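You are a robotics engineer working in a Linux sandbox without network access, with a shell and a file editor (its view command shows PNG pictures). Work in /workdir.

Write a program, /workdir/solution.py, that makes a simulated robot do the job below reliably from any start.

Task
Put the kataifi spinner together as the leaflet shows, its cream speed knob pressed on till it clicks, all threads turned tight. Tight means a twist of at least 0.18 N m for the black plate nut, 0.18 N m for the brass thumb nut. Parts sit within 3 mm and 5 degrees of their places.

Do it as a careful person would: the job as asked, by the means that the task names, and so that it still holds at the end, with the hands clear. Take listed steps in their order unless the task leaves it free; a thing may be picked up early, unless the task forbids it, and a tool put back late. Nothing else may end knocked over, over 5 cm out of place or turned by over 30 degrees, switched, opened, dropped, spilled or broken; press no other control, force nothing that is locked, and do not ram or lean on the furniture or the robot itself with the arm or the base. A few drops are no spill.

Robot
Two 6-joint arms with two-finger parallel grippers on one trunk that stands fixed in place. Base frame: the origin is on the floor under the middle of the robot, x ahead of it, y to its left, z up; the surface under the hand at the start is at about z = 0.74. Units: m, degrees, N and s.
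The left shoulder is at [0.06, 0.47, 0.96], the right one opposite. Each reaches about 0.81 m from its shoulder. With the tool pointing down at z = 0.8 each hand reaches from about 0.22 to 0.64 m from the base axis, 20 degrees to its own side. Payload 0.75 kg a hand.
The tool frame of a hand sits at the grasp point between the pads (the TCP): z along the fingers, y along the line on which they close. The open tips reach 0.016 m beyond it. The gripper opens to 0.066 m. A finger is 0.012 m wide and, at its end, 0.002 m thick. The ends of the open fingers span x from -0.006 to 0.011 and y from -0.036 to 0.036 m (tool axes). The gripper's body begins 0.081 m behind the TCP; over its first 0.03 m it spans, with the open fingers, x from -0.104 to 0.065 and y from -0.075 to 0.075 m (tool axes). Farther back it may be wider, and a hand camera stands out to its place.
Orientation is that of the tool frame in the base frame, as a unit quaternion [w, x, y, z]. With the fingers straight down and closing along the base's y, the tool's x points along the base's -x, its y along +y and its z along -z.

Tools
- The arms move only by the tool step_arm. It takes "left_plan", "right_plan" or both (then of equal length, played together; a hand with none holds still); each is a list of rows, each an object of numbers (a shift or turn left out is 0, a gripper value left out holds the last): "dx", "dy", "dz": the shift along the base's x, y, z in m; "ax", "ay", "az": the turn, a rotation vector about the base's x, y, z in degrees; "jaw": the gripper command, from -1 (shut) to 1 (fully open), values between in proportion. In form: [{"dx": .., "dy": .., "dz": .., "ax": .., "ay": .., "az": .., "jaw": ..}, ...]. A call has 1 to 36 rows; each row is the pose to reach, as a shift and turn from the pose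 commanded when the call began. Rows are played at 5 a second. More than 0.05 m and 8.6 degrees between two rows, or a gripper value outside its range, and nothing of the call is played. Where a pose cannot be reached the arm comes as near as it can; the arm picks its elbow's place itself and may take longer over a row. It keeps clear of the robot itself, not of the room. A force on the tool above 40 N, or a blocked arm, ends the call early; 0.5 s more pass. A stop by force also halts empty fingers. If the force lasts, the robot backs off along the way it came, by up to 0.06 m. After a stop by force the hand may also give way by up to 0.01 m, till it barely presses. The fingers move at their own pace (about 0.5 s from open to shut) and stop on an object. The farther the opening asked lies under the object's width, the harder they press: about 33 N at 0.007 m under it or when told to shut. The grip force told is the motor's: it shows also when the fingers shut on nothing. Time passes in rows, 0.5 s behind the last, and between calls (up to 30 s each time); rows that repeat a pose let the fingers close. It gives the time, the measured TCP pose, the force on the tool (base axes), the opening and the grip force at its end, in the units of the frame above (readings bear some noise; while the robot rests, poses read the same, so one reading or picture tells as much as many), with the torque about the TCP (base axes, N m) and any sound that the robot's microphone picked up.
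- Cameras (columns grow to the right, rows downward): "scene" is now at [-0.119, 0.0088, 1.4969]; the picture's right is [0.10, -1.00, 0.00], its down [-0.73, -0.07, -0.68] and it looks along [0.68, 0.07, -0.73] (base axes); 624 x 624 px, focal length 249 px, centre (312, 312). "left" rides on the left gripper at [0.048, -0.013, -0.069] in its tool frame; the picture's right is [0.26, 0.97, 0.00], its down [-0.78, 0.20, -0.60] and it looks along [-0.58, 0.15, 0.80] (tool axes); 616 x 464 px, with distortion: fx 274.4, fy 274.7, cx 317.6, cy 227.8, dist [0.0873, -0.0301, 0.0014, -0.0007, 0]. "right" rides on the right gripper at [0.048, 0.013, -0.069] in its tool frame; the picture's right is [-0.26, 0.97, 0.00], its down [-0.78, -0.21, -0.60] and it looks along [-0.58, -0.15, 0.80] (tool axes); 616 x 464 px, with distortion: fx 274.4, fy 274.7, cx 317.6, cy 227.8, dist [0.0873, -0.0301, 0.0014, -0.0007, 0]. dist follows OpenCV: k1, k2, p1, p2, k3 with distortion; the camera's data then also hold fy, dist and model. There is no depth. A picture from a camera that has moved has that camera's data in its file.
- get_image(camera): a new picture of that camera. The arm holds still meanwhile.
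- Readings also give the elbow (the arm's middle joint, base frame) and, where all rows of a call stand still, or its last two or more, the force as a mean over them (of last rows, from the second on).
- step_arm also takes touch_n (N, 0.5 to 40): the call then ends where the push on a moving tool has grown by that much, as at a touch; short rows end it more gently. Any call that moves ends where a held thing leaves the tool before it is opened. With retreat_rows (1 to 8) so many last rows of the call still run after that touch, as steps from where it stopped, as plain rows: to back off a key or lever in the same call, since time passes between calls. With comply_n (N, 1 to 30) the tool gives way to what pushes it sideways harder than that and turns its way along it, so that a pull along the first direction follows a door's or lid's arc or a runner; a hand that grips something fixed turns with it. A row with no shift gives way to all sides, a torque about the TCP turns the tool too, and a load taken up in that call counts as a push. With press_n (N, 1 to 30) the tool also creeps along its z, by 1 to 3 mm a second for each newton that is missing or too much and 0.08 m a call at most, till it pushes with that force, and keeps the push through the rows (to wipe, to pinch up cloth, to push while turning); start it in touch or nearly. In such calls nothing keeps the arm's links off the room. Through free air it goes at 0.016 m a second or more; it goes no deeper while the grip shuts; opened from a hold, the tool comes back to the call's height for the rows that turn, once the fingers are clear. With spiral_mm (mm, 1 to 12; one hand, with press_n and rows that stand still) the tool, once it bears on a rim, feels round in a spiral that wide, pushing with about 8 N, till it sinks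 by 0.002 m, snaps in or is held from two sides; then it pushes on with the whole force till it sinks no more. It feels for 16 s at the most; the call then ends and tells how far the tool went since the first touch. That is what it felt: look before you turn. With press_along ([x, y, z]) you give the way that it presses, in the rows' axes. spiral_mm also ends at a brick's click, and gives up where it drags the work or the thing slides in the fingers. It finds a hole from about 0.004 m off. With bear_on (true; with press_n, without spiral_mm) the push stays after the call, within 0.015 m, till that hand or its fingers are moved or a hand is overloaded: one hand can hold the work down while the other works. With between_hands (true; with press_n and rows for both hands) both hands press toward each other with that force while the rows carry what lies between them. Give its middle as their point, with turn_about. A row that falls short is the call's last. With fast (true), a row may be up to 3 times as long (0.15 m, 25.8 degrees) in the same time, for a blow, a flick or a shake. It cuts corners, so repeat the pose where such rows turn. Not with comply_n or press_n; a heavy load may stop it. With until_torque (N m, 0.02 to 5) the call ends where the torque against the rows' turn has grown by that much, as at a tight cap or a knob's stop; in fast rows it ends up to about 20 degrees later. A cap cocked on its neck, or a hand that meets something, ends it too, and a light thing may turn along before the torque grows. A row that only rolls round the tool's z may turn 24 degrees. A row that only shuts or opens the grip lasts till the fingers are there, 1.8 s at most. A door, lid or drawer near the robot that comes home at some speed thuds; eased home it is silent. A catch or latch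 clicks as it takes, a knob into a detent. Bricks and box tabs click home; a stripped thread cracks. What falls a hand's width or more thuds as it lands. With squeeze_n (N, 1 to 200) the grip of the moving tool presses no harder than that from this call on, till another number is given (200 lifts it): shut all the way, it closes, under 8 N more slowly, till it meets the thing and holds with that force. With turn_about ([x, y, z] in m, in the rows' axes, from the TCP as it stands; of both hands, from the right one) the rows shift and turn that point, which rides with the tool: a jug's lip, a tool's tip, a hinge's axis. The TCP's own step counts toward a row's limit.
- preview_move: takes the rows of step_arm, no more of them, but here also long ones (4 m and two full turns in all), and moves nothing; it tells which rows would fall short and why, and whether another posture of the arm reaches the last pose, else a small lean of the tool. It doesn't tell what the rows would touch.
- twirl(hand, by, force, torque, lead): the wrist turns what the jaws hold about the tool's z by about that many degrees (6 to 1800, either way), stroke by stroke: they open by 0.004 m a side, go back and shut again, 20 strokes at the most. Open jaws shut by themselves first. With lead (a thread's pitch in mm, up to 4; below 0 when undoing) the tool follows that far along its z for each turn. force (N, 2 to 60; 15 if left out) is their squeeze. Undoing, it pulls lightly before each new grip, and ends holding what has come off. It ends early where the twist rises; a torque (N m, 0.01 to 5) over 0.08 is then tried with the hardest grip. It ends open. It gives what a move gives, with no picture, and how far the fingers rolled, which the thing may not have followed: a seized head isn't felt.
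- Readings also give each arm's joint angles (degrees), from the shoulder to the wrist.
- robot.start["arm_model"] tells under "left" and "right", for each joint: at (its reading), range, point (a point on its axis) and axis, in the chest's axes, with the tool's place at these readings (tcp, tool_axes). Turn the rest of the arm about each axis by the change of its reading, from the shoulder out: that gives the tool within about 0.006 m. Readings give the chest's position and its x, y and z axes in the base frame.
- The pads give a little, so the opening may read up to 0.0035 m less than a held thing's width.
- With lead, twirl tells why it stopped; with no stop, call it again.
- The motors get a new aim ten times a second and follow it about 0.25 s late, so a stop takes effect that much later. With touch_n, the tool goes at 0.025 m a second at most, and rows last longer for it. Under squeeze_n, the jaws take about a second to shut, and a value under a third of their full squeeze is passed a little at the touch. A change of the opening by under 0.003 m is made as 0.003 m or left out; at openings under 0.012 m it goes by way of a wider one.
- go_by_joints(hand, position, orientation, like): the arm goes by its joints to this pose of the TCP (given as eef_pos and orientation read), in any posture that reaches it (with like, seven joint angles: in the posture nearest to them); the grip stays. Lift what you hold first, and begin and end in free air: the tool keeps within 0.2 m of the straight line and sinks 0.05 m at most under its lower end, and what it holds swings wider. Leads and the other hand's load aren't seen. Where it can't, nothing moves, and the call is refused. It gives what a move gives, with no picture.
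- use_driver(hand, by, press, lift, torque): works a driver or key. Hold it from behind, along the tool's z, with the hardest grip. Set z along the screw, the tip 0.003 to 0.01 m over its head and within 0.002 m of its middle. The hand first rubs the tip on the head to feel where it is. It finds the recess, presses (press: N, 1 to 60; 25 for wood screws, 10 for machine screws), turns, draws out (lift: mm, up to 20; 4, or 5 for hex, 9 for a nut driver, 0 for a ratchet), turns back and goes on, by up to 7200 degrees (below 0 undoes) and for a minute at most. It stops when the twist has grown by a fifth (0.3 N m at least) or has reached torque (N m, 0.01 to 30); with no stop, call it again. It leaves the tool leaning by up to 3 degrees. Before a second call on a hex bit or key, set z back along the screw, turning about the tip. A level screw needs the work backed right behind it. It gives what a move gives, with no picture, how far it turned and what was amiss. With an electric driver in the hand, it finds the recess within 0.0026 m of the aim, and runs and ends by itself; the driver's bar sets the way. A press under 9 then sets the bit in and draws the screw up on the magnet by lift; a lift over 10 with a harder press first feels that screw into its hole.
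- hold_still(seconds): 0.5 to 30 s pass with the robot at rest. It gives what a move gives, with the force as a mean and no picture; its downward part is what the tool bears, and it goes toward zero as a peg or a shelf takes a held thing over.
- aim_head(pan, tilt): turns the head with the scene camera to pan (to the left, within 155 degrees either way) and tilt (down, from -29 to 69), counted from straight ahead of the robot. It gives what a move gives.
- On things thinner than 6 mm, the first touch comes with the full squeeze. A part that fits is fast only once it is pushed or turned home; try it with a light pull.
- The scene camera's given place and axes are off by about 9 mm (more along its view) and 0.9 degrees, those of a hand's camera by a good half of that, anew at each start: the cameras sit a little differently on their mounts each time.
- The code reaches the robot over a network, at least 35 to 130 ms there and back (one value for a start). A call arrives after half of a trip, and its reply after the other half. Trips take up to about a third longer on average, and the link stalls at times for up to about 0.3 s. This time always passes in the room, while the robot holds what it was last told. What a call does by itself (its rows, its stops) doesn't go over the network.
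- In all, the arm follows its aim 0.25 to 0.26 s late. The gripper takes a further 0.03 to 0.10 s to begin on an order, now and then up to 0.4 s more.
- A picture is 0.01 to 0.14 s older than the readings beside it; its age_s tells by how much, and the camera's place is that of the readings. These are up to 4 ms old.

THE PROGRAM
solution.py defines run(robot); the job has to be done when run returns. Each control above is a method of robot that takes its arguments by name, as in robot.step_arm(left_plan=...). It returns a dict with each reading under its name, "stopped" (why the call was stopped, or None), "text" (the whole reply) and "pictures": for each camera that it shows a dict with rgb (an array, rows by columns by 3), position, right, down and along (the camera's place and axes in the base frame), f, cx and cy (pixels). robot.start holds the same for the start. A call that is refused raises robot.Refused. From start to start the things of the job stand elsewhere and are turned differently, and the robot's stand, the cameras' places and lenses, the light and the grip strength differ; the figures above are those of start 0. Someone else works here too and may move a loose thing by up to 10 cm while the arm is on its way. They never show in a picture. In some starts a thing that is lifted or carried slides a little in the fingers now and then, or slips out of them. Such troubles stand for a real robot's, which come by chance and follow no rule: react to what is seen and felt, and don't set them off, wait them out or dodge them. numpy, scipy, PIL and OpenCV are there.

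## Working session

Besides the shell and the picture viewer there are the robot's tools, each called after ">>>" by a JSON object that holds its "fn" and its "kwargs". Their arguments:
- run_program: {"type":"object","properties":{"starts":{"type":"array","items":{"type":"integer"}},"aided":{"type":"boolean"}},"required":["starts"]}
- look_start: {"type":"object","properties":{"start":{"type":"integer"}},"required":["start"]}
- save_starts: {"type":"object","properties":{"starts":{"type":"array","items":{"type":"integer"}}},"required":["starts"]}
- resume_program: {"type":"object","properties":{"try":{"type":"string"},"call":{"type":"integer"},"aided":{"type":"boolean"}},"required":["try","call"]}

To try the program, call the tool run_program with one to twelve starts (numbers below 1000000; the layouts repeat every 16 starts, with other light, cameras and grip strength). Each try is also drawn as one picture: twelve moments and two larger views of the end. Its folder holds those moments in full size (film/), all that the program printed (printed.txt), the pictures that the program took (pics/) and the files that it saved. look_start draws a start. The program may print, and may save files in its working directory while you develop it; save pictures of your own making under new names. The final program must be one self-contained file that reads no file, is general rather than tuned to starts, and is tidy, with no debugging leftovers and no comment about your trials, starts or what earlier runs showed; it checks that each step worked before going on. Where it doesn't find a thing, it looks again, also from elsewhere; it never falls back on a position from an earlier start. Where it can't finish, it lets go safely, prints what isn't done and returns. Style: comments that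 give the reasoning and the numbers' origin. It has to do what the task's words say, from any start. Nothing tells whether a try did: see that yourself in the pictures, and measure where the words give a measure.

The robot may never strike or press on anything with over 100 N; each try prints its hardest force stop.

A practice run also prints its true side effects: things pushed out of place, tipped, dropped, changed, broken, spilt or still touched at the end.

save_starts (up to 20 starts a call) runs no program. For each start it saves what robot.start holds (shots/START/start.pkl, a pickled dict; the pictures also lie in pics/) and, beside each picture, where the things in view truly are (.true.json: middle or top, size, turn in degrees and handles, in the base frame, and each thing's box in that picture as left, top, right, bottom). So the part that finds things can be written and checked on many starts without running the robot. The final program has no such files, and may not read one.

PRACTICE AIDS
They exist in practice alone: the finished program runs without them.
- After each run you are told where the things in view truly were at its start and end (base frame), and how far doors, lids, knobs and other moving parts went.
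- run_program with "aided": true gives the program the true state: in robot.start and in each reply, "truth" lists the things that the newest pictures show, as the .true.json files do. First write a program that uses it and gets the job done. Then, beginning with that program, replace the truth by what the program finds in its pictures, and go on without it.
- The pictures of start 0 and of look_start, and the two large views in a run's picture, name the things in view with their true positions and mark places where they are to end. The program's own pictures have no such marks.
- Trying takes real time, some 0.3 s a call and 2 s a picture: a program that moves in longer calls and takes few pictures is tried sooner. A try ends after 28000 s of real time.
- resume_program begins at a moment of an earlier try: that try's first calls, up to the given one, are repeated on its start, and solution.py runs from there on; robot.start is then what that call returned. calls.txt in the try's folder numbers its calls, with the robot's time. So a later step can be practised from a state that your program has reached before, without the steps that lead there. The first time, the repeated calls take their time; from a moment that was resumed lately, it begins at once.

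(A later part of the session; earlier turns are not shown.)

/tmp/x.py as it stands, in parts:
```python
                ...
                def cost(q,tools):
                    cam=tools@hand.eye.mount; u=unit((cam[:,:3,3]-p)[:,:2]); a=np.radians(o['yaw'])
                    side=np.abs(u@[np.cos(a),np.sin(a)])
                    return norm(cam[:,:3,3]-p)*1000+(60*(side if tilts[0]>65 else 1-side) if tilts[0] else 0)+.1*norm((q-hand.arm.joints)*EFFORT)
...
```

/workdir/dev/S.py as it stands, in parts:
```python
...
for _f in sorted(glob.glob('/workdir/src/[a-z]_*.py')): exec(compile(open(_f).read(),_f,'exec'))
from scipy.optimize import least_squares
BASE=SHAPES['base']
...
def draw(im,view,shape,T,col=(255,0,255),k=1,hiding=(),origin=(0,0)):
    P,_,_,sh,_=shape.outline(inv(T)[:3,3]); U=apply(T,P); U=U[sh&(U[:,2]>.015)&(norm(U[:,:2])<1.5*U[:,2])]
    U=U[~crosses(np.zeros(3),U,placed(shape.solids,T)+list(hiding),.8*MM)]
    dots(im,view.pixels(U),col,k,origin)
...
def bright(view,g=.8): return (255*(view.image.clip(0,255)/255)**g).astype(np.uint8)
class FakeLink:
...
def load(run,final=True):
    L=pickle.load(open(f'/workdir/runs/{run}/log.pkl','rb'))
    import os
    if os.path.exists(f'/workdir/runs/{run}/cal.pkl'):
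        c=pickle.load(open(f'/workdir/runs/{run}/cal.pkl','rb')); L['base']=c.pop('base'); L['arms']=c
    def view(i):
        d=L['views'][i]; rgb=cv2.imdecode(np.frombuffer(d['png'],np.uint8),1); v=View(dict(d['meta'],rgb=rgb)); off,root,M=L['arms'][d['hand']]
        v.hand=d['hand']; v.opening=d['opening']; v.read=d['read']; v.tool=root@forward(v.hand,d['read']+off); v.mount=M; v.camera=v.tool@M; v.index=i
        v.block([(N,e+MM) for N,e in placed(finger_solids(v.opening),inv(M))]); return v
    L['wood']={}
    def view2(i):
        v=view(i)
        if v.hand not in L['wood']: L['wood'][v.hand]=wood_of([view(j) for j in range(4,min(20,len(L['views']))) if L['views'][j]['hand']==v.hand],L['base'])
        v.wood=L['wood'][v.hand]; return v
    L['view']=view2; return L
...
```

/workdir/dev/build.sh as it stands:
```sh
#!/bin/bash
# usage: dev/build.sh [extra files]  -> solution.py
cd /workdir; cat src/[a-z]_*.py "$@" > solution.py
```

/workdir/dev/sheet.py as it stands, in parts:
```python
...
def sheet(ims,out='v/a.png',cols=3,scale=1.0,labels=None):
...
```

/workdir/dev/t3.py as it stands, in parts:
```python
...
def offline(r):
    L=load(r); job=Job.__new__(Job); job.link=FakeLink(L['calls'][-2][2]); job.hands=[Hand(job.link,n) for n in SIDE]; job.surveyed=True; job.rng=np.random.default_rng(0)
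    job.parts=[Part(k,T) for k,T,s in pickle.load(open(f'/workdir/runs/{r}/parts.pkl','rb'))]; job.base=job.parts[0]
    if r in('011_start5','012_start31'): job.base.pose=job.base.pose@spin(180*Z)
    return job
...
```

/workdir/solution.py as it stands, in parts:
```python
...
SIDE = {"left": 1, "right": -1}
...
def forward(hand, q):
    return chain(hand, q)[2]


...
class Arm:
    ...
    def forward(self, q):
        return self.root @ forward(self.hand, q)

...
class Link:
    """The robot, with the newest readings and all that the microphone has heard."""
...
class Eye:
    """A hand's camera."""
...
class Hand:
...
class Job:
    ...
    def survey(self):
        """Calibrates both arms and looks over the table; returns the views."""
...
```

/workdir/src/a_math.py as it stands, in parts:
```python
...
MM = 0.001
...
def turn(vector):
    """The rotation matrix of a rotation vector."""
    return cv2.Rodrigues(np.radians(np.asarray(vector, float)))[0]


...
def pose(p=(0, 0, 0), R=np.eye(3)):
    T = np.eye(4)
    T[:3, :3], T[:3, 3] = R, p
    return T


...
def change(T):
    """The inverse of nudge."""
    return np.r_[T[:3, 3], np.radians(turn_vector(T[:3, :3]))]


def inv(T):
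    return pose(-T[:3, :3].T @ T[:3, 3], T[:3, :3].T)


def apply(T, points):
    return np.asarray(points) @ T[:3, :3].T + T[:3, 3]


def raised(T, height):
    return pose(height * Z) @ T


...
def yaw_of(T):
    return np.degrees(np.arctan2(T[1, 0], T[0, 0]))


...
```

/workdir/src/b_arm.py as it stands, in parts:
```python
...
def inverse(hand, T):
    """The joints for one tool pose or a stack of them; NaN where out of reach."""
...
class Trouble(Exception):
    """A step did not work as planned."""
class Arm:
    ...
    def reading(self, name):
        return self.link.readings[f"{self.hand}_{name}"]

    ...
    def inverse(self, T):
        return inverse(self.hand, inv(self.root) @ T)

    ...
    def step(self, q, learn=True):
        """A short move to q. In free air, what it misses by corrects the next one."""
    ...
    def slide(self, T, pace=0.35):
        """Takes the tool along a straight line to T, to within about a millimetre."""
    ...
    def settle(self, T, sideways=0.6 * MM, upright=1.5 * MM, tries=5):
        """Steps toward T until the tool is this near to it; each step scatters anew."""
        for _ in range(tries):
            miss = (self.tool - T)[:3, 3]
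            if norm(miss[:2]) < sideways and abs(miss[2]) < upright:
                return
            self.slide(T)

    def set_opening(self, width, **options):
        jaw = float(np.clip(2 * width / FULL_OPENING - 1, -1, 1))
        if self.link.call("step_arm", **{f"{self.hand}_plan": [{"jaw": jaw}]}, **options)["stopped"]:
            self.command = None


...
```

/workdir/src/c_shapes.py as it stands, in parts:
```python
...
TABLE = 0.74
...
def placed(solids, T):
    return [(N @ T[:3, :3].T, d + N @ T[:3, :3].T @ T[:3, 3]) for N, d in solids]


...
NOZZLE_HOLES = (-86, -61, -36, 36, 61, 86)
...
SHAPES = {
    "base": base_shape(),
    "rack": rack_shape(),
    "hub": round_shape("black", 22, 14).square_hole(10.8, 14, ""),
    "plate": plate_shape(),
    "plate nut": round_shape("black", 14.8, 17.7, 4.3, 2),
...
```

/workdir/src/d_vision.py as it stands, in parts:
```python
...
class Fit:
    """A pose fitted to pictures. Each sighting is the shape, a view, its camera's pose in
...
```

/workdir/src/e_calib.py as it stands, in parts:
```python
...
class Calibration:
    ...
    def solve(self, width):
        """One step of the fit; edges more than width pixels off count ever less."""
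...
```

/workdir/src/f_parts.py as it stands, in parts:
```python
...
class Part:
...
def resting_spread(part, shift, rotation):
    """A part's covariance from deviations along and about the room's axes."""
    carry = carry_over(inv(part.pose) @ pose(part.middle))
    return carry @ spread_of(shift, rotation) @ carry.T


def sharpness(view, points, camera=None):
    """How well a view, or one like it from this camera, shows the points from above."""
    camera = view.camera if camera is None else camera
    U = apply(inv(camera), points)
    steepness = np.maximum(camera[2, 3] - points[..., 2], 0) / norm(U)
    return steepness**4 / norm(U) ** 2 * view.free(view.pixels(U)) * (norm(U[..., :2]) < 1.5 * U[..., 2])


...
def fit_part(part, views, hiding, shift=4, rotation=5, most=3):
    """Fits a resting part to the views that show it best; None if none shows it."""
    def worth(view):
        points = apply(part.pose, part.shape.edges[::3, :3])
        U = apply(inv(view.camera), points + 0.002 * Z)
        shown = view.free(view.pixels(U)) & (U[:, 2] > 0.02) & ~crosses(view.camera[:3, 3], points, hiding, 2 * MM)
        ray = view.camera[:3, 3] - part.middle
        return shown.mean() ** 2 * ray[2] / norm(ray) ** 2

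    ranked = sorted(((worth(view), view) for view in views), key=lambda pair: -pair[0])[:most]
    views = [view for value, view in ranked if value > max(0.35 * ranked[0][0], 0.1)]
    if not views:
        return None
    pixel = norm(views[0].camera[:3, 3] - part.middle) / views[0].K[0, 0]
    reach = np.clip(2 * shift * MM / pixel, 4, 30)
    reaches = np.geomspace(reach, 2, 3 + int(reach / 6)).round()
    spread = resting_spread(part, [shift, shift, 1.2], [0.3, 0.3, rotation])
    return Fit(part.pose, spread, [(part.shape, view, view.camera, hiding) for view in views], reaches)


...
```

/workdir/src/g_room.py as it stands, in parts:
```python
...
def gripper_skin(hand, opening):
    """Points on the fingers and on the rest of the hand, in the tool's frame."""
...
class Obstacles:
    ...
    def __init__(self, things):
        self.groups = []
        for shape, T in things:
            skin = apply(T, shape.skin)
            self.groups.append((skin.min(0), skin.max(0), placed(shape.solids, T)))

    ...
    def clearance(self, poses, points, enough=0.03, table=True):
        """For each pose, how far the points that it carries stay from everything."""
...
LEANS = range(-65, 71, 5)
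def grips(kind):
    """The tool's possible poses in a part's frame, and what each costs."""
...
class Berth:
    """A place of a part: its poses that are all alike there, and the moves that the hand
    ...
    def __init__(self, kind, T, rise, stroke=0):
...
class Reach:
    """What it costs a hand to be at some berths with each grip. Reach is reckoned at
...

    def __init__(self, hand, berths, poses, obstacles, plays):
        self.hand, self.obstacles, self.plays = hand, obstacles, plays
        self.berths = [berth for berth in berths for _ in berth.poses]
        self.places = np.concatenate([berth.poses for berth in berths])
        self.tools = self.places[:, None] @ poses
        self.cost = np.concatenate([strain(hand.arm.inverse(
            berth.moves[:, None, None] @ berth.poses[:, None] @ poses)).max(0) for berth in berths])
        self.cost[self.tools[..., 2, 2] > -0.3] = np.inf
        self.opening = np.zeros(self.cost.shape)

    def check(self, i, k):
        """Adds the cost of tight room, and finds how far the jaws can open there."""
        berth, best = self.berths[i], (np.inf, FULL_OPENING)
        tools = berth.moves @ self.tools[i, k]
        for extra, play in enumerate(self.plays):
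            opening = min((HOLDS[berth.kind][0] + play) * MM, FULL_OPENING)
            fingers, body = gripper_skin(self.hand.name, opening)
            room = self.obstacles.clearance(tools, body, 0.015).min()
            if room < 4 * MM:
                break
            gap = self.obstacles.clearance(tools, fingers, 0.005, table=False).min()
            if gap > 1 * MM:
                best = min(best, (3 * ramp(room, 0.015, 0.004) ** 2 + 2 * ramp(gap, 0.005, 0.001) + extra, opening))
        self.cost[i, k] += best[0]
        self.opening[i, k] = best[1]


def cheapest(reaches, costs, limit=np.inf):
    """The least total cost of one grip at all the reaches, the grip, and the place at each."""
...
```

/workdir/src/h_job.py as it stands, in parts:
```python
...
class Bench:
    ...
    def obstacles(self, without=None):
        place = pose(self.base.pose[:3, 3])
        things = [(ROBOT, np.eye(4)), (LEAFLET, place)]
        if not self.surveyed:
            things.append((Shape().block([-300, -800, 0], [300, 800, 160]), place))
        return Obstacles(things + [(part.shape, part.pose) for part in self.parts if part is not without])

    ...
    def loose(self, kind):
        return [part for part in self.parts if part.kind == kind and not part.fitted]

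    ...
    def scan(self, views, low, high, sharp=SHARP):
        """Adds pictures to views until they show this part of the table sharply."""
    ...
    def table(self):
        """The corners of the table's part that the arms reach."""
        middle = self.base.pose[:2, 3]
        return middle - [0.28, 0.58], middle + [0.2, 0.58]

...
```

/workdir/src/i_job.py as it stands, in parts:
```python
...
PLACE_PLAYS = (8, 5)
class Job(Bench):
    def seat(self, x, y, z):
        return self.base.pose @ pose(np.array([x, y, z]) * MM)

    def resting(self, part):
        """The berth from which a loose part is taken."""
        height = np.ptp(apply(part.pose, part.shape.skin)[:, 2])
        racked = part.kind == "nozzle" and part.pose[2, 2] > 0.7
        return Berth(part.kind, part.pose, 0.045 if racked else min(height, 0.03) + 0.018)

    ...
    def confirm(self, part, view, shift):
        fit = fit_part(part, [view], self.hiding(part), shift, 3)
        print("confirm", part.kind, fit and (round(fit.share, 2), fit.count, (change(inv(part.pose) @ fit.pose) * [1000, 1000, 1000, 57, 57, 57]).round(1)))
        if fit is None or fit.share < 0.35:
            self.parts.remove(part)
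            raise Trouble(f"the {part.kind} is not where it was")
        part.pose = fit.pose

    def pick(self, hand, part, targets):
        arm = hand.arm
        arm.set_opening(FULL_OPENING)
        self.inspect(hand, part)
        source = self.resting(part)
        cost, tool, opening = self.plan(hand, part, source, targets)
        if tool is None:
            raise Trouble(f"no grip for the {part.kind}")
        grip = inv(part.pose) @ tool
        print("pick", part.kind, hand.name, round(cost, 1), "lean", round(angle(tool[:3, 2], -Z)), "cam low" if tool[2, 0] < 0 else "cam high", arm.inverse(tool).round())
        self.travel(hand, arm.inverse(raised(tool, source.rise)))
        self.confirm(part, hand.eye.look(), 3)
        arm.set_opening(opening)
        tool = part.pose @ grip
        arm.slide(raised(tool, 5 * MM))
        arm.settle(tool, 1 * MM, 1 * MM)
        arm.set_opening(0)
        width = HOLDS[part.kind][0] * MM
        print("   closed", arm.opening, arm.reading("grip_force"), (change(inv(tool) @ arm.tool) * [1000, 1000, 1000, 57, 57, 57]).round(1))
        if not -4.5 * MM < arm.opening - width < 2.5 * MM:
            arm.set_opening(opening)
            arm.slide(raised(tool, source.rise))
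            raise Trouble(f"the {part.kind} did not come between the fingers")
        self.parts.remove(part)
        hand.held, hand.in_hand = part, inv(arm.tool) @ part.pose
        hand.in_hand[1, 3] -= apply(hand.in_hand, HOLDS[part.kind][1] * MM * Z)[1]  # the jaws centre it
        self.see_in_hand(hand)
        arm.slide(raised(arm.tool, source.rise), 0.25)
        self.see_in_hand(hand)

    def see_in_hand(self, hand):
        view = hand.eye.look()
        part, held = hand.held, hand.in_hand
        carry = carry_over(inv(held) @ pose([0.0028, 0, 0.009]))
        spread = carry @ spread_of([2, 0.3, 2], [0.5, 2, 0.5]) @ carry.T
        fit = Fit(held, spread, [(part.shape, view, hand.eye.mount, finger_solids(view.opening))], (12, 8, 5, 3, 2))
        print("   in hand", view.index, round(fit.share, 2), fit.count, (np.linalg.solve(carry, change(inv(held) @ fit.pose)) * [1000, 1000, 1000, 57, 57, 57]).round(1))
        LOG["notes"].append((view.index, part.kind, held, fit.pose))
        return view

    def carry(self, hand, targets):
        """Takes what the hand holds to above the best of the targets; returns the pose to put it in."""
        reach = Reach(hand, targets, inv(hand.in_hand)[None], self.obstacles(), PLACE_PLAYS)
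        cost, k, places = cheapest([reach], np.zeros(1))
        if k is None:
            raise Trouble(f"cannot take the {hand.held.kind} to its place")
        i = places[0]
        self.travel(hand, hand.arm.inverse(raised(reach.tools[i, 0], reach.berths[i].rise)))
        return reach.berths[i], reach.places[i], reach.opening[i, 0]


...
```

View /workdir/start0/pics/000_scene.png

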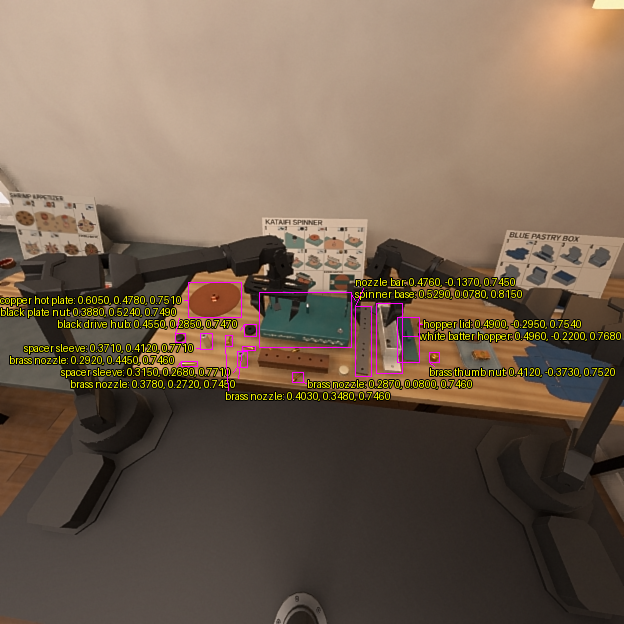

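```bash
cd /workdir/dev && export OMP_NUM_THREADS=1 && cat > t4.py <<'EOF'
from t3 import *
job=offline('011_start0'); S=job.seat
for p in job.parts: print(p.kind,p.pose[:3,3].round(3),round(yaw_of(p.pose)))
bar=job.loose('bar')[0]; bar.pose=S(0,0,112); bar.fitted=True
for k,z in(('hub',50),('plate',64),('plate nut',86)):
    p=job.loose(k)[0]; p.pose=S(0,0,z); p.fitted=True
poses,costs=grips('nozzle')
part=job.loose('nozzle')[0]
for h in job.hands:
    src=job.resting(part)
    R=Reach(h,[src],poses,job.obstacles(),PICK_PLAYS)
    print(h.name,'pick',R.cost.round(1))
    print(R.tools[:,:,2,2].round(2))
    B=[Berth('nozzle',S(x,0,122-34.2),.044) for x in NOZZLE_HOLES]
    R=Reach(h,B,poses,job.obstacles(part),PLACE_PLAYS)
    print('place',R.cost.min(0).round(1))
EOF
python t4.py
```

```text
base [0.52 0.08 0.74] -92
rack [0.33 0.1  0.74] 90
plate [0.6  0.48 0.74] 2
bar [ 0.47 -0.14  0.74] 175
hopper [ 0.49 -0.22  0.74] 1
lid [ 0.48 -0.3   0.74] 0
hub [0.45 0.28 0.74] 10
plate nut [0.38 0.52 0.74] 0
knob [ 0.32 -0.07  0.74] 0
sleeve [0.37 0.41 0.74] 0
sleeve [0.31 0.27 0.74] 2
thumb nut [ 0.4  -0.37  0.74] 0
thumb nut [ 0.55 -0.36  0.74] 0
nozzle [0.42 0.35 0.74] -177
nozzle [0.29 0.42 0.74] 101
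nozzle [0.3  0.07 0.74] 145
nozzle [0.38 0.15 0.74] 100
nozzle [0.37 0.13 0.74] -67
nozzle [0.38 0.29 0.74] -100
left pick [[inf inf inf 1.9 inf inf inf inf inf inf inf inf inf inf inf inf inf inf inf inf inf inf inf inf inf inf inf inf]
 [inf inf inf inf inf inf inf inf inf inf inf inf inf inf inf 0.5 0.2 0.  0.  0.  0.  0.  0.5 1.4 inf inf inf 1.4]]
[[-0.96 -0.93 -0.89 -0.85 -0.8  -0.74 -0.68 -0.62 -0.54 -0.47 -0.39 -0.31 -0.23 -0.14 -0.05  0.03  0.12  0.21  0.29  0.37  0.45  0.53  0.6   0.67  0.73  0.79  0.84
   0.88]
 [ 0.84  0.79  0.73  0.67  0.6   0.53  0.45  0.37  0.29  0.21  0.12  0.03 -0.05 -0.14 -0.23 -0.31 -0.39 -0.47 -0.54 -0.62 -0.68 -0.74 -0.8  -0.85 -0.89 -0.93 -0.96
  -0.98]]
place [0.  0.  0.  0.  0.  0.  0.  0.  0.  0.  0.  0.  0.  0.6 0.  0.  0.  0.  0.  0.  0.  0.  0.  0.  0.  0.  0.  0. ]
right pick [[inf inf inf inf inf inf inf inf inf inf inf inf inf inf inf inf inf inf inf inf inf inf inf inf inf inf inf inf]
 [inf inf inf inf inf inf inf inf inf inf inf inf inf inf inf inf inf inf inf inf inf inf inf inf inf inf inf inf]]
[[-0.96 -0.93 -0.89 -0.85 -0.8  -0.74 -0.68 -0.62 -0.54 -0.47 -0.39 -0.31 -0.23 -0.14 -0.05  0.03  0.12  0.21  0.29  0.37  0.45  0.53  0.6   0.67  0.73  0.79  0.84
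   0.88]
 [ 0.84  0.79  0.73  0.67  0.6   0.53  0.45  0.37  0.29  0.21  0.12  0.03 -0.05 -0.14 -0.23 -0.31 -0.39 -0.47 -0.54 -0.62 -0.68 -0.74 -0.8  -0.85 -0.89 -0.93 -0.96
  -0.98]]
place [0.  0.1 0.1 0.1 0.  0.  0.1 0.3 1.5 inf inf inf inf inf inf inf inf inf 1.  0.1 0.  0.  0.  0.1 0.1 0.1 0.  0. ]
```

```bash
cd /workdir/dev && export OMP_NUM_THREADS=1 && cat >> t4.py <<'EOF'
h=job.hands[0]
src=job.resting(part)
R=Reach(h,[src],poses,job.obstacles(),PICK_PLAYS)
R2=Reach(h,B,poses,job.obstacles(part),PLACE_PLAYS)
for k in range(len(poses)):
    i=R.cost[:,k].argmin()
    if R.cost[i,k]<np.inf:
        tools=R.berths[i].moves@R.tools[i,k]; f,b=gripper_skin('left',.03)
        print(LEANS[k],'pick',R.obstacles.clearance(tools,b,.015).min().round(4),R.obstacles.clearance(tools,f,.005,table=False).min().round(4),'tip z',(apply(tools[0],f)[:,2].min()-TABLE).round(4),end=' ')
        g=[]
        for i in np.flatnonzero(R2.cost[:,k]<np.inf):
            tools=R2.berths[i].moves@R2.tools[i,k]; f,b=gripper_skin('left',.02)
            g.append((R2.obstacles.clearance(tools,f,.005,table=False).min(),R2.obstacles.clearance(tools,b,.015).min()))
        print('place',np.round(max(g),4) if g else None)
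EOF
python t4.py | tail -12
```

```text
place [0.  0.1 0.1 0.1 0.  0.  0.1 0.3 1.5 inf inf inf inf inf inf inf inf inf 1.  0.1 0.  0.  0.  0.1 0.1 0.1 0.  0. ]
-50 pick 0.0096 0.005 tip z 0.0018 place [0.   0.01]
10 pick -0.0689 0.005 tip z 0.0002 place [0.   0.01]
15 pick -0.057 0.005 tip z 0.0019 place [0.   0.01]
20 pick -0.0445 0.005 tip z 0.0018 place [0.   0.01]
25 pick -0.0316 0.005 tip z 0.0017 place [0.   0.01]
30 pick -0.0185 0.005 tip z 0.0016 place [0.   0.01]
35 pick -0.0076 0.005 tip z 0.0016 place [0.   0.01]
40 pick -0.0055 0.005 tip z 0.0016 place [0.   0.01]
45 pick 0.0008 0.005 tip z 0.0017 place [0.   0.01]
50 pick 0.0066 0.005 tip z 0.0018 place [0.   0.01]
70 pick 0.015 0.005 tip z 0.0028 place [0.   0.01]
```

```bash
cd /workdir && cat > dev/dbg.py <<'EOF'


# ---- dev only: logging and snapshots
import pickle as _pk, time as _tm, base64 as _b64, zlib as _zl, traceback as _tb
LOG = {'calls': [], 'views': [], 'notes': [], 'snaps': []}
_call, _look, _run = Link.call, Eye.look, run
CALL0 = globals().get('CALL0', 0)
np.set_printoptions(suppress=True, linewidth=170, precision=2)
def mmdeg(x): return (np.asarray(x) * [1000, 1000, 1000, 57.3, 57.3, 57.3]).round(1)
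def ncall(): return CALL0 + len(LOG['calls'])
def _c(self, name, **kw):
    try: r = _call(self, name, **kw)
    except Trouble as e:
        LOG['calls'].append((name, kw, {'text': str(e)})); print('   >> REFUSED', ncall(), str(e)[:200]); raise
    LOG['calls'].append((name, kw, {k: v for k, v in r.items() if k != 'pictures'}))
    ex = [l for l in r['text'].split('\n') if l and not l.startswith(('left_', 'right_', 'chest', 'head', 'clock', 'left joints', 'right joints', 'taken', 'stops so far'))]
    if ex and name != 'get_image': print('   >>', ncall(), r.get('clock'), name, ' | '.join(ex)[:260])
    return r
def _l(self, picture=None):
    p = picture or self.arm.link.call('get_image', camera=self.arm.hand)['pictures'][self.arm.hand]
    v = _look(self, p); v.index = len(LOG['views'])
    LOG['views'].append(dict(hand=self.arm.hand, read=v.read, opening=v.opening, camera=v.camera, tool=v.tool, call=len(LOG['calls']),
        meta={k: x for k, x in p.items() if k != 'rgb'}, png=cv2.imencode('.jpg', np.asarray(p['rgb']), [cv2.IMWRITE_JPEG_QUALITY, 98, cv2.IMWRITE_JPEG_SAMPLING_FACTOR, cv2.IMWRITE_JPEG_SAMPLING_FACTOR_444])[1].tobytes()))
    return v
Link.call, Eye.look = _c, _l
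def _plain(o, skip): return {k: v for k, v in vars(o).items() if k not in skip}
def state_of(job):
    P = lambda p: p and _plain(p, ('shape',))
    return _pk.loads(_pk.dumps(dict(parts=[P(p) for p in job.parts], job={k: v for k, v in vars(job).items() if isinstance(v, (bool, int, float, dict, set, np.ndarray))},
        hands=[dict(arm=_plain(h.arm, ('link',)), eye=_plain(h.eye, ('arm',)), held=P(h.held), hand=_plain(h, ('arm', 'eye', 'held'))) for h in job.hands])))
def restore(job, s):
    def P(d):
        if d is None: return None
        p = Part(d['kind'], d['pose']); vars(p).update(d); return p
    job.parts = [P(d) for d in s['parts']]; job.base = job.parts[0]; vars(job).update(s['job'])
    for h, d in zip(job.hands, s['hands']):
        vars(h.arm).update(d['arm']); vars(h.eye).update(d['eye']); vars(h).update(d['hand']); h.held = P(d['held'])
def snap(label):
    job = LOG['job']; LOG['snaps'].append((ncall(), label, state_of(job)))
    print(f'== {label} call {ncall()} t {job.link.readings["clock"]} view {len(LOG["views"])}')
_init = Job.__init__
def _i(self, robot):
    _init(self, robot); LOG['job'] = self
    if 'SNAP' in globals(): restore(self, _pk.loads(_zl.decompress(_b64.b64decode(SNAP))))
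Job.__init__ = _i
def run(robot):
    try: (dev_run if 'dev_run' in globals() else _run)(robot)
    except Exception: print(_tb.format_exc()[-900:])
    finally:
        snap('end'); job = LOG.pop('job'); LOG['base'] = job.base and job.base.pose; LOG['truth0'] = robot.start.get('truth'); LOG['call0'] = CALL0
        LOG['arms'] = {h.name: (h.arm.offsets, h.arm.root, h.eye.mount) for h in job.hands}; LOG['woods'] = {h.name: h.eye.wood for h in job.hands}
        _pk.dump(LOG, open('log.pkl', 'wb')); print('cpu', round(_tm.process_time()), 'pictures', len(LOG['views']))
EOF
cat > dev/resume.py <<'EOF'
"""usage: resume.py RUN CALL [extra files]: builds solution.py with the snapshot taken at that call"""
import sys,pickle,zlib,base64,glob
run,call=sys.argv[1],int(sys.argv[2])
L=pickle.load(open(f'/workdir/runs/{run}/log.pkl','rb'))
c,label,s=[x for x in L['snaps'] if x[0]==call][0]
src=''.join(open(f).read() for f in sorted(glob.glob('/workdir/src/[a-z]_*.py')))
src+=f"\nCALL0 = {c}\nSNAP = {base64.b64encode(zlib.compress(pickle.dumps(s)))!r}\n"+''.join(open(f).read() for f in ['/workdir/dev/dbg.py']+sys.argv[3:])
open('/workdir/solution.py','w').write(src); print('resume',run,c,label)
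EOF
python - <<'EOF'
import re
p='/workdir/dev/S.py'; s=open(p).read()
s=s.replace("    L['wood']={}\n","    L['wood']=dict(L.get('woods',{}))\n")
open(p,'w').write(s)
EOF
head -5 runs/013_start20/calls.txt; tail -3 runs/013_start20/calls.txt
cat > /tmp/x.py <<'EOF'
def dev_run(robot):
    job = Job(robot)
    job.survey()
    for p in job.parts: print(p.kind, (p.pose[:3,3]*1000).round(), round(yaw_of(p.pose)), np.round(getattr(p,'score',0),2))
    snap('surveyed')
EOF
dev/build.sh dev/dbg.py /tmp/x.py; cd dev; OMP_NUM_THREADS=1 python -c "
from S import *
L=load('012_start17'); print(len(L['calls']))
job=Job.__new__(Job); job.link=FakeLink(L['calls'][-2][2]); job.hands=[Hand(job.link,n) for n in SIDE]; job.surveyed=False; job.rng=np.random.default_rng(0)
job.base=Part('base',L['base']); job.parts=[job.base]
V=[L['view'](i) for i in range(4,16)]
cur={}
for h in job.hands:
    h.arm.set_opening=lambda *a,**k:None
    def look(h=h):
        v=L['view'](5)
        if h.name in cur: v.camera=h.arm.forward(cur[h.name])@h.eye.mount
        return v
    h.eye.look=look
def travel(h,q): cur[h.name]=q; print(h.name,q.round(),h.arm.forward(q)[:3,3].round(2))
job.travel=travel
t=time.time(); job.scan(V,*job.table()); print(time.time()-t,len(V))
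"; head -3 ../runs/012_start17/calls.txt; wc -l ../runs/012_start17/calls.txt
```

```text
1 1.4 s step_arm
2 1.5 s get_image
3 3.4 s step_arm
4 4.5 s step_arm
5 4.5 s get_image
132 249.4 s step_arm
133 250.3 s go_by_joints
134 250.4 s get_image
70
right [  35.    7.  107.  -43.   59. -119.] [ 0.46 -0.33  0.97]
right [  36.   29.   65.  -12.   71. -157.] [ 0.53 -0.18  0.99]
right [ 49.   6. 110. -23.  95. -66.] [ 0.29 -0.32  0.97]
right [  21.   22.   84.  -34.   55. -154.] [ 0.59 -0.37  0.97]
right [  41.   41.   53.  -16.   51. -152.] [ 0.59 -0.07  0.97]
left [ -13.   22.   87.  -22.   38. -114.] [0.6  0.3  0.97]
left [  8. -14. 132.  35.  33. 155.] [0.41 0.58 0.97]
left [ 20. -12. 126. -32.  76. -14.] [0.33 0.46 0.97]
1.1191632747650146 20
1 1.4 s step_arm
2 1.5 s get_image
3 2.5 s step_arm
70 ../runs/012_start17/calls.txt
```

```bash
cd /workdir && cat > /tmp/x.py <<'EOF'
def dev_run(robot):
    job = Job(robot)
    job.survey()
    print(len(job.parts), 'parts; base', (job.base.pose[:3,3]*1000).round(), round(yaw_of(job.base.pose)), 'lowest', sorted((round(float(np.prod(p.score)),2),p.kind) for p in job.parts if hasattr(p,'score'))[:3])
    snap('surveyed')
EOF
dev/build.sh dev/dbg.py /tmp/x.py
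```

```text
(no output)
```

>>> {"fn": "run_program", "kwargs": {"starts": [0,3,5], "aided": true}}

```text
start 0: the program ran to its end; ended at 156 s after 95 calls; force stops 0; side effects: none; picture: runs/014_start0/film.png
truly, at the start (base frame, m): spinner base middle [0.529, 0.078, 0.815], turned -91.0 degrees; black drive hub middle [0.455, 0.285, 0.747], turned -165.0 degrees; copper hot plate middle [0.605, 0.478, 0.751], turned -58.0 degrees; spacer sleeve middle [0.371, 0.412, 0.771], turned 9.0 degrees; spacer sleeve middle [0.315, 0.268, 0.771], turned -144.0 degrees; brass nozzle middle [0.378, 0.272, 0.745], turned -7.0 degrees; brass nozzle middle [0.292, 0.445, 0.746], turned -168.0 degrees; brass nozzle middle [0.38, 0.174, 0.746], turned -171.0 degrees; brass nozzle middle [0.403, 0.348, 0.746], turned -87.0 degrees; brass nozzle middle [0.381, 0.112, 0.746], turned 23.0 degrees; brass nozzle middle [0.287, 0.08, 0.746], turned -125.0 degrees; nozzle bar middle [0.476, -0.137, 0.745], turned -4.0 degrees; white batter hopper middle [0.496, -0.22, 0.768], turned 2.0 degrees; hopper lid middle [0.49, -0.295, 0.754], turned 0.0 degrees; black plate nut middle [0.388, 0.524, 0.749], turned -156.0 degrees; brass thumb nut middle [0.412, -0.373, 0.752], turned -113.0 degrees
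truly, at the end (base frame, m): spinner base middle [0.529, 0.078, 0.815], turned -91.0 degrees; black drive hub middle [0.455, 0.285, 0.747], turned -165.0 degrees; copper hot plate middle [0.605, 0.478, 0.751], turned -58.0 degrees; spacer sleeve middle [0.371, 0.412, 0.771], turned 9.0 degrees; spacer sleeve middle [0.315, 0.268, 0.771], turned -144.0 degrees; brass nozzle middle [0.378, 0.272, 0.745], turned -7.0 degrees; brass nozzle middle [0.292, 0.445, 0.746], turned -168.0 degrees; brass nozzle middle [0.38, 0.174, 0.746], turned -171.0 degrees; brass nozzle middle [0.403, 0.348, 0.746], turned -87.0 degrees; brass nozzle middle [0.381, 0.112, 0.746], turned 23.0 degrees; brass nozzle middle [0.287, 0.08, 0.746], turned -125.0 degrees; nozzle bar middle [0.476, -0.137, 0.745], turned -4.0 degrees; white batter hopper middle [0.496, -0.22, 0.768], turned 2.0 degrees; hopper lid middle [0.49, -0.295, 0.754], turned 0.0 degrees; black plate nut middle [0.388, 0.524, 0.749], turned -156.0 degrees; brass thumb nut middle [0.412, -0.373, 0.752], turned -113.0 degrees
19 parts; base [523.  77. 740.] -92 lowest [(0.37, 'nozzle'), (0.38, 'nozzle'), (0.4, 'nozzle')]
== surveyed call 95 t 155.8 view 29
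== end call 95 t 155.8 view 29
cpu 20 pictures 29

start 3: the program ran to its end; ended at 157 s after 95 calls; force stops 0; side effects: none; picture: runs/014_start3/film.png
truly, at the start (base frame, m): spinner base middle [0.527, -0.105, 0.815], turned -87.0 degrees; black drive hub middle [0.323, 0.102, 0.747], turned -71.0 degrees; copper hot plate middle [0.531, 0.204, 0.751], turned -86.0 degrees; spacer sleeve middle [0.345, 0.333, 0.771], turned 178.0 degrees; spacer sleeve middle [0.304, 0.355, 0.771], turned -99.0 degrees; brass nozzle middle [0.351, 0.239, 0.745], turned -3.0 degrees; brass nozzle middle [0.3, -0.04, 0.746], turned 6.0 degrees; brass nozzle middle [0.301, 0.044, 0.746], turned 126.0 degrees; brass nozzle middle [0.286, -0.141, 0.745], turned -95.0 degrees; brass nozzle middle [0.298, -0.331, 0.745], turned -71.0 degrees; brass nozzle middle [0.311, -0.244, 0.746], turned -73.0 degrees; nozzle bar middle [0.495, -0.325, 0.745], turned 0.0 degrees; white batter hopper middle [0.613, -0.391, 0.768], turned 1.0 degrees; hopper lid middle [0.631, -0.563, 0.754], turned -37.0 degrees; black plate nut middle [0.299, 0.174, 0.749], turned 100.0 degrees; brass thumb nut middle [0.349, -0.61, 0.752], turned -86.0 degrees
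truly, at the end (base frame, m): spinner base middle [0.527, -0.105, 0.815], turned -87.0 degrees; black drive hub middle [0.323, 0.102, 0.747], turned -71.0 degrees; copper hot plate middle [0.531, 0.204, 0.751], turned -86.0 degrees; spacer sleeve middle [0.345, 0.333, 0.771], turned 178.0 degrees; spacer sleeve middle [0.304, 0.355, 0.771], turned -99.0 degrees; brass nozzle middle [0.351, 0.239, 0.745], turned -3.0 degrees; brass nozzle middle [0.3, -0.04, 0.746], turned 6.0 degrees; brass nozzle middle [0.301, 0.044, 0.746], turned 126.0 degrees; brass nozzle middle [0.286, -0.141, 0.745], turned -95.0 degrees; brass nozzle middle [0.298, -0.331, 0.745], turned -71.0 degrees; brass nozzle middle [0.311, -0.244, 0.746], turned -73.0 degrees; nozzle bar middle [0.495, -0.325, 0.745], turned 0.0 degrees; white batter hopper middle [0.613, -0.391, 0.768], turned 1.0 degrees; hopper lid middle [0.631, -0.563, 0.754], turned -37.0 degrees; black plate nut middle [0.299, 0.174, 0.749], turned 100.0 degrees; brass thumb nut middle [0.349, -0.61, 0.752], turned -86.0 degrees
18 parts; base [ 532. -111.  740.] -88 lowest [(0.31, 'nozzle'), (0.39, 'nozzle'), (0.39, 'nozzle')]
== surveyed call 95 t 156.6 view 29
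== end call 95 t 156.6 view 29
cpu 20 pictures 29

start 5: the program ran to its end; ended at 150 s after 97 calls; force stops 0; side effects: none; picture: runs/014_start5/film.png
truly, at the start (base frame, m): spinner base middle [0.48, -0.021, 0.815], turned 86.0 degrees; black drive hub middle [0.296, 0.182, 0.747], turned -111.0 degrees; copper hot plate middle [0.553, 0.318, 0.751], turned 56.0 degrees; spacer sleeve middle [0.304, 0.363, 0.771], turned -85.0 degrees; spacer sleeve middle [0.374, 0.309, 0.771], turned -141.0 degrees; brass nozzle middle [0.335, -0.126, 0.745], turned -165.0 degrees; brass nozzle middle [0.318, -0.175, 0.746], turned 86.0 degrees; brass nozzle middle [0.259, 0.113, 0.746], turned 131.0 degrees; brass nozzle middle [0.364, -0.009, 0.745], turned 175.0 degrees; brass nozzle middle [0.334, 0.025, 0.745], turned 133.0 degrees; brass nozzle middle [0.249, -0.002, 0.746], turned 176.0 degrees; nozzle bar middle [0.445, -0.275, 0.745], turned 0.0 degrees; white batter hopper middle [0.464, -0.34, 0.768], turned 2.0 degrees; hopper lid middle [0.48, -0.479, 0.754], turned 171.0 degrees; black plate nut middle [0.262, 0.293, 0.749], turned -60.0 degrees; brass thumb nut middle [0.315, -0.437, 0.752], turned -124.0 degrees
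truly, at the end (base frame, m): spinner base middle [0.48, -0.021, 0.815], turned 86.0 degrees; black drive hub middle [0.296, 0.182, 0.747], turned -111.0 degrees; copper hot plate middle [0.553, 0.318, 0.751], turned 56.0 degrees; spacer sleeve middle [0.304, 0.363, 0.771], turned -85.0 degrees; spacer sleeve middle [0.374, 0.309, 0.771], turned -141.0 degrees; brass nozzle middle [0.335, -0.126, 0.745], turned -165.0 degrees; brass nozzle middle [0.318, -0.175, 0.746], turned 86.0 degrees; brass nozzle middle [0.259, 0.113, 0.746], turned 131.0 degrees; brass nozzle middle [0.364, -0.009, 0.745], turned 175.0 degrees; brass nozzle middle [0.334, 0.025, 0.745], turned 133.0 degrees; brass nozzle middle [0.249, -0.002, 0.746], turned 176.0 degrees; nozzle bar middle [0.445, -0.275, 0.745], turned 0.0 degrees; white batter hopper middle [0.464, -0.34, 0.768], turned 2.0 degrees; hopper lid middle [0.48, -0.479, 0.754], turned 171.0 degrees; black plate nut middle [0.262, 0.293, 0.749], turned -60.0 degrees; brass thumb nut middle [0.315, -0.437, 0.752], turned -124.0 degrees
19 parts; base [486. -18. 740.] 86 lowest [(0.31, 'nozzle'), (0.33, 'nozzle'), (0.35, 'nozzle')]
== surveyed call 97 t 150.1 view 30
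== end call 97 t 150.1 view 30
cpu 21 pictures 30
```

```bash
cd /workdir && python - <<'EOF'
p='/workdir/src/i_job.py'; s=open(p).read()
s=s.replace('print(','dbg(').replace('''(change(inv(part.pose) @ fit.pose) * [1000, 1000, 1000, 57, 57, 57]).round(1)''','mmdeg(change(inv(part.pose) @ fit.pose))')
s=s.replace('''(change(inv(tool) @ arm.tool) * [1000, 1000, 1000, 57, 57, 57]).round(1)''','mmdeg(change(inv(tool) @ arm.tool))')
s=s.replace('''(np.linalg.solve(carry, change(inv(held) @ fit.pose)) * [1000, 1000, 1000, 57, 57, 57]).round(1)''','mmdeg(np.linalg.solve(carry, change(inv(held) @ fit.pose)))')
s=s.replace('''        LOG["notes"].append((view.index, part.kind, held, fit.pose))
        return view
''','''        if fit.share > 0.3:
            hand.in_hand = fit.pose
        dbg(note=(view.index, part.kind, held, fit.pose))
        return view
''')
open(p,'w').write(s)
p='/workdir/dev/dbg.py'; s=open(p).read()
s=s.replace("def ncall()","def dbg(*a, note=None):\n    if note is not None: LOG['notes'].append(note)\n    if a: print(*a)\ndef ncall()")
open(p,'w').write(s)
p='/workdir/dev/S.py'; s=open(p).read()
s=s.replace("from scipy.optimize","def dbg(*a,note=None):\n    if a: print(*a)\ndef mmdeg(x): return (np.asarray(x)*[1000,1000,1000,57.3,57.3,57.3]).round(1)\nfrom scipy.optimize")
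open(p,'w').write(s)
EOF
cat > /tmp/x.py <<'EOF'
def tr(job, name):
    return [(o['centre'], o['yaw'], o.get('tilt')) for o in job.link.readings.get('truth', []) if name in o['name']]
def local(job, hand, view):
    base = job.base
    hiding = job.hiding(base) + (placed(hand.held.shape.solids, view.tool @ hand.in_hand) if hand.held else [])
    fit = Fit(base.pose, resting_spread(base, 1.0, 0.2), [(base.shape, view, view.camera, hiding)], (5, 3, 2))
    print('   local base', view.index, round(fit.share, 2), fit.count, mmdeg(change(inv(base.pose) @ fit.pose)))
    return fit.pose
def show(hand, place, tag):
    a = hand.arm; T = a.tool @ hand.in_hand
    print('    ', tag, mmdeg(change(inv(place) @ T)), 'F', a.reading('force'), 'T', a.reading('torque'))
def dev_run(robot):
    job = Job(robot); hand = job.hands[0]; arm = hand.arm
    for kind, z, rise, tops in (('hub', 50, 58, (47.6, 35.4)), ('plate', 64, 44, (33.6, 21.4))):
        part = job.loose(kind)[0]
        targets = [Berth(kind, job.seat(0, 0, z), rise * MM)]
        job.pick(hand, part, targets); snap('picked')
        berth, place, opening = job.carry(hand, targets)
        view = job.see_in_hand(hand); B = local(job, hand, view); snap('above')
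        goal = lambda h: raised(place, h * MM) @ inv(hand.in_hand)
        arm.settle(goal(tops[0] + 3), 0.4 * MM, 1.2 * MM); show(hand, place, 'top')
        view = job.see_in_hand(hand); B = local(job, hand, view)
        for h in (tops[0] - 2, tops[0] - 6, tops[1] + 3, tops[1] - 2, tops[1] - 6, tops[1] - 12, 4, -2):
            arm.step(arm.inverse(goal(h)), learn=False); show(hand, place, round(h, 1))
            if (inv(place) @ arm.tool @ hand.in_hand)[2, 3] > (h + 5) * MM: print('stalled'); hand.eye.look(); return
        job.see_in_hand(hand)
        arm.set_opening(opening)
        part.pose, part.fitted, hand.held = place, True, None; job.parts.append(part)
        arm.slide(raised(arm.tool, berth.rise)); hand.eye.look()
        print(tr(job, kind), tr(job, 'base')); snap('placed')
EOF
python dev/resume.py 014_start0 95 /tmp/x.py
```

```text
resume 014_start0 95 surveyed
```

>>> {"fn": "resume_program", "kwargs": {"try": "014_start0", "call": 95, "aided": true}}

```text
start 0: the program ran to its end; ended at 174 s after 18 calls; force stops 0; side effects: ks hub is still touched; picture: runs/015_start0/film.png
truly, at the start (base frame, m): spinner base middle [0.529, 0.078, 0.815], turned -91.0 degrees; black drive hub middle [0.455, 0.285, 0.747], turned -165.0 degrees; copper hot plate middle [0.605, 0.478, 0.751], turned -58.0 degrees; spacer sleeve middle [0.371, 0.412, 0.771], turned 9.0 degrees; spacer sleeve middle [0.315, 0.268, 0.771], turned -144.0 degrees; brass nozzle middle [0.378, 0.272, 0.745], turned -7.0 degrees; brass nozzle middle [0.292, 0.445, 0.746], turned -168.0 degrees; brass nozzle middle [0.38, 0.174, 0.746], turned -171.0 degrees; brass nozzle middle [0.403, 0.348, 0.746], turned -87.0 degrees; brass nozzle middle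 [0.381, 0.112, 0.746], turned 23.0 degrees; brass nozzle middle [0.287, 0.08, 0.746], turned -125.0 degrees; nozzle bar middle [0.476, -0.137, 0.745], turned -4.0 degrees; white batter hopper middle [0.496, -0.22, 0.768], turned 2.0 degrees; hopper lid middle [0.49, -0.295, 0.754], turned 0.0 degrees; black plate nut middle [0.388, 0.524, 0.749], turned -156.0 degrees; brass thumb nut middle [0.412, -0.373, 0.752], turned -113.0 degrees
truly, at the end (base frame, m): spinner base middle [0.529, 0.078, 0.815], turned -91.0 degrees; black drive hub middle [0.454, 0.285, 0.776], turned -165.0 degrees; copper hot plate middle [0.605, 0.478, 0.751], turned -58.0 degrees; spacer sleeve middle [0.371, 0.412, 0.771], turned 9.0 degrees; spacer sleeve middle [0.315, 0.268, 0.771], turned -144.0 degrees; brass nozzle middle [0.378, 0.272, 0.745], turned -7.0 degrees; brass nozzle middle [0.292, 0.445, 0.746], turned -168.0 degrees; brass nozzle middle [0.38, 0.174, 0.746], turned -171.0 degrees; brass nozzle middle [0.403, 0.348, 0.746], turned -87.0 degrees; brass nozzle middle [0.381, 0.112, 0.746], turned 23.0 degrees; brass nozzle middle [0.287, 0.08, 0.746], turned -125.0 degrees; nozzle bar middle [0.476, -0.137, 0.745], turned -4.0 degrees; white batter hopper middle [0.496, -0.22, 0.768], turned 2.0 degrees; hopper lid middle [0.49, -0.295, 0.754], turned 0.0 degrees; black plate nut middle [0.388, 0.524, 0.749], turned -156.0 degrees; brass thumb nut middle [0.412, -0.373, 0.752], turned -113.0 degrees
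confirm hub (0.88, 52, array([-0.3,  0.2, -1. , -0. , -0. ,  1.1]))
confirm hub (0.9, 52, array([-0. ,  0. , -0.3, -0. ,  0. ,  0. ]))
pick hub left 1.7 lean 20 cam low [-16.  37.  99. -27.  50. 117.]
confirm hub (0.55, 40, array([-0.3, -1.8, -0.6,  0.2,  0.1, -0.3]))
   closed 0.0426 33.2 [ 0.7  0.2 -0.9 -0.1 -0.  -0.1]
   in hand 2 0.54 30 [-0.3 -0.1 -1.3 -0.2  1.   0.1]
   in hand 3 0.57 32 [ 0.2  0.2 -1.   0.   1.   0. ]
== picked call 113 t 173.7 view 4
Traceback (most recent call last):
  File "solution.py", line 1668, in run
    try: (dev_run if 'dev_run' in globals() else _run)(robot)
         ~~~~~~~~~~~~~~~~~~~~~~~~~~~~~~~~~~~~~~~~~~~~~^^^^^^^
  File "solution.py", line 1691, in dev_run
    berth, place, opening = job.carry(hand, targets)
                            ~~~~~~~~~^^^^^^^^^^^^^^^
  File "solution.py", line 1608, in carry
    raise Trouble(f"cannot take the {hand.held.kind} to its place")
<run_path>.Trouble: cannot take the hub to its place

== end call 113 t 173.7 view 4
cpu 1 pictures 4
```

```bash
cd /workdir/dev && OMP_NUM_THREADS=1 python -c "
from S import *
L=load('015_start0'); ims=[]
for i in range(4):
    v=L['view'](i); im=bright(v)
    for n in L['notes']:
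        if n[0]==i: draw(im,v,SHAPES[n[1]],inv(v.mount)@n[3])
    draw(im,v,BASE,inv(v.camera)@L['base'],(0,255,0))
    ims.append(im)
sheet(ims[1:3],'v/a.png',2)
"
```

```text
(no output)
```

View /workdir/dev/v/a.png

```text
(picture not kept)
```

```bash
cd /workdir && python - <<'EOF'
p='/workdir/src/i_job.py'; s=open(p).read()
s=s.replace('''        reach = Reach(hand, targets, inv(hand.in_hand)[None], self.obstacles(), PLACE_PLAYS)
        cost, k, places = cheapest([reach], np.zeros(1))
        if k is None:
            raise Trouble(f"cannot take the {hand.held.kind} to its place")
        i = places[0]
''','''        # A part that sits higher in the fingers than planned is let go that much sooner.
        for early in (0, 2 * MM, 4 * MM):
            reach = Reach(hand, targets, inv(hand.in_hand)[None], self.obstacles(), PLACE_PLAYS, early)
            cost, k, places = cheapest([reach], np.zeros(1))
            if k is not None:
                break
        else:
            raise Trouble(f"cannot take the {hand.held.kind} to its place")
        i = places[0]
''')
s=s.replace('''        part.pose = fit.pose

    def pick''','''        part.pose = levelled(fit.pose, part.pose)

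    def pick''')
open(p,'w').write(s)
p='/workdir/src/g_room.py'; s=open(p).read()
s=s.replace("def __init__(self, hand, berths, poses, obstacles, plays):\n        self.hand, self.obstacles, self.plays = hand, obstacles, plays","def __init__(self, hand, berths, poses, obstacles, plays, early=0):\n        self.hand, self.obstacles, self.plays, self.early = hand, obstacles, plays, early")
s=s.replace("tools = berth.moves @ self.tools[i, k]","tools = raised(berth.moves @ self.tools[i, k], self.early)")
open(p,'w').write(s)
p='/workdir/src/f_parts.py'; s=open(p).read()
s=s.replace('''def sharpness(''','''def levelled(T, rest):
    """The pose rest, shifted and turned on its level surface so as to come nearest to T."""
    return pose([*T[:2, 3], rest[2, 3]], turn(yaw_of(T @ inv(rest)) * Z) @ rest[:3, :3])


def sharpness(''')
s=s.replace("[shift, shift, 1.2]","[shift, shift, 0.8]")
open(p,'w').write(s)
EOF
python dev/resume.py 014_start0 95 /tmp/x.py
```

```text
resume 014_start0 95 surveyed
```

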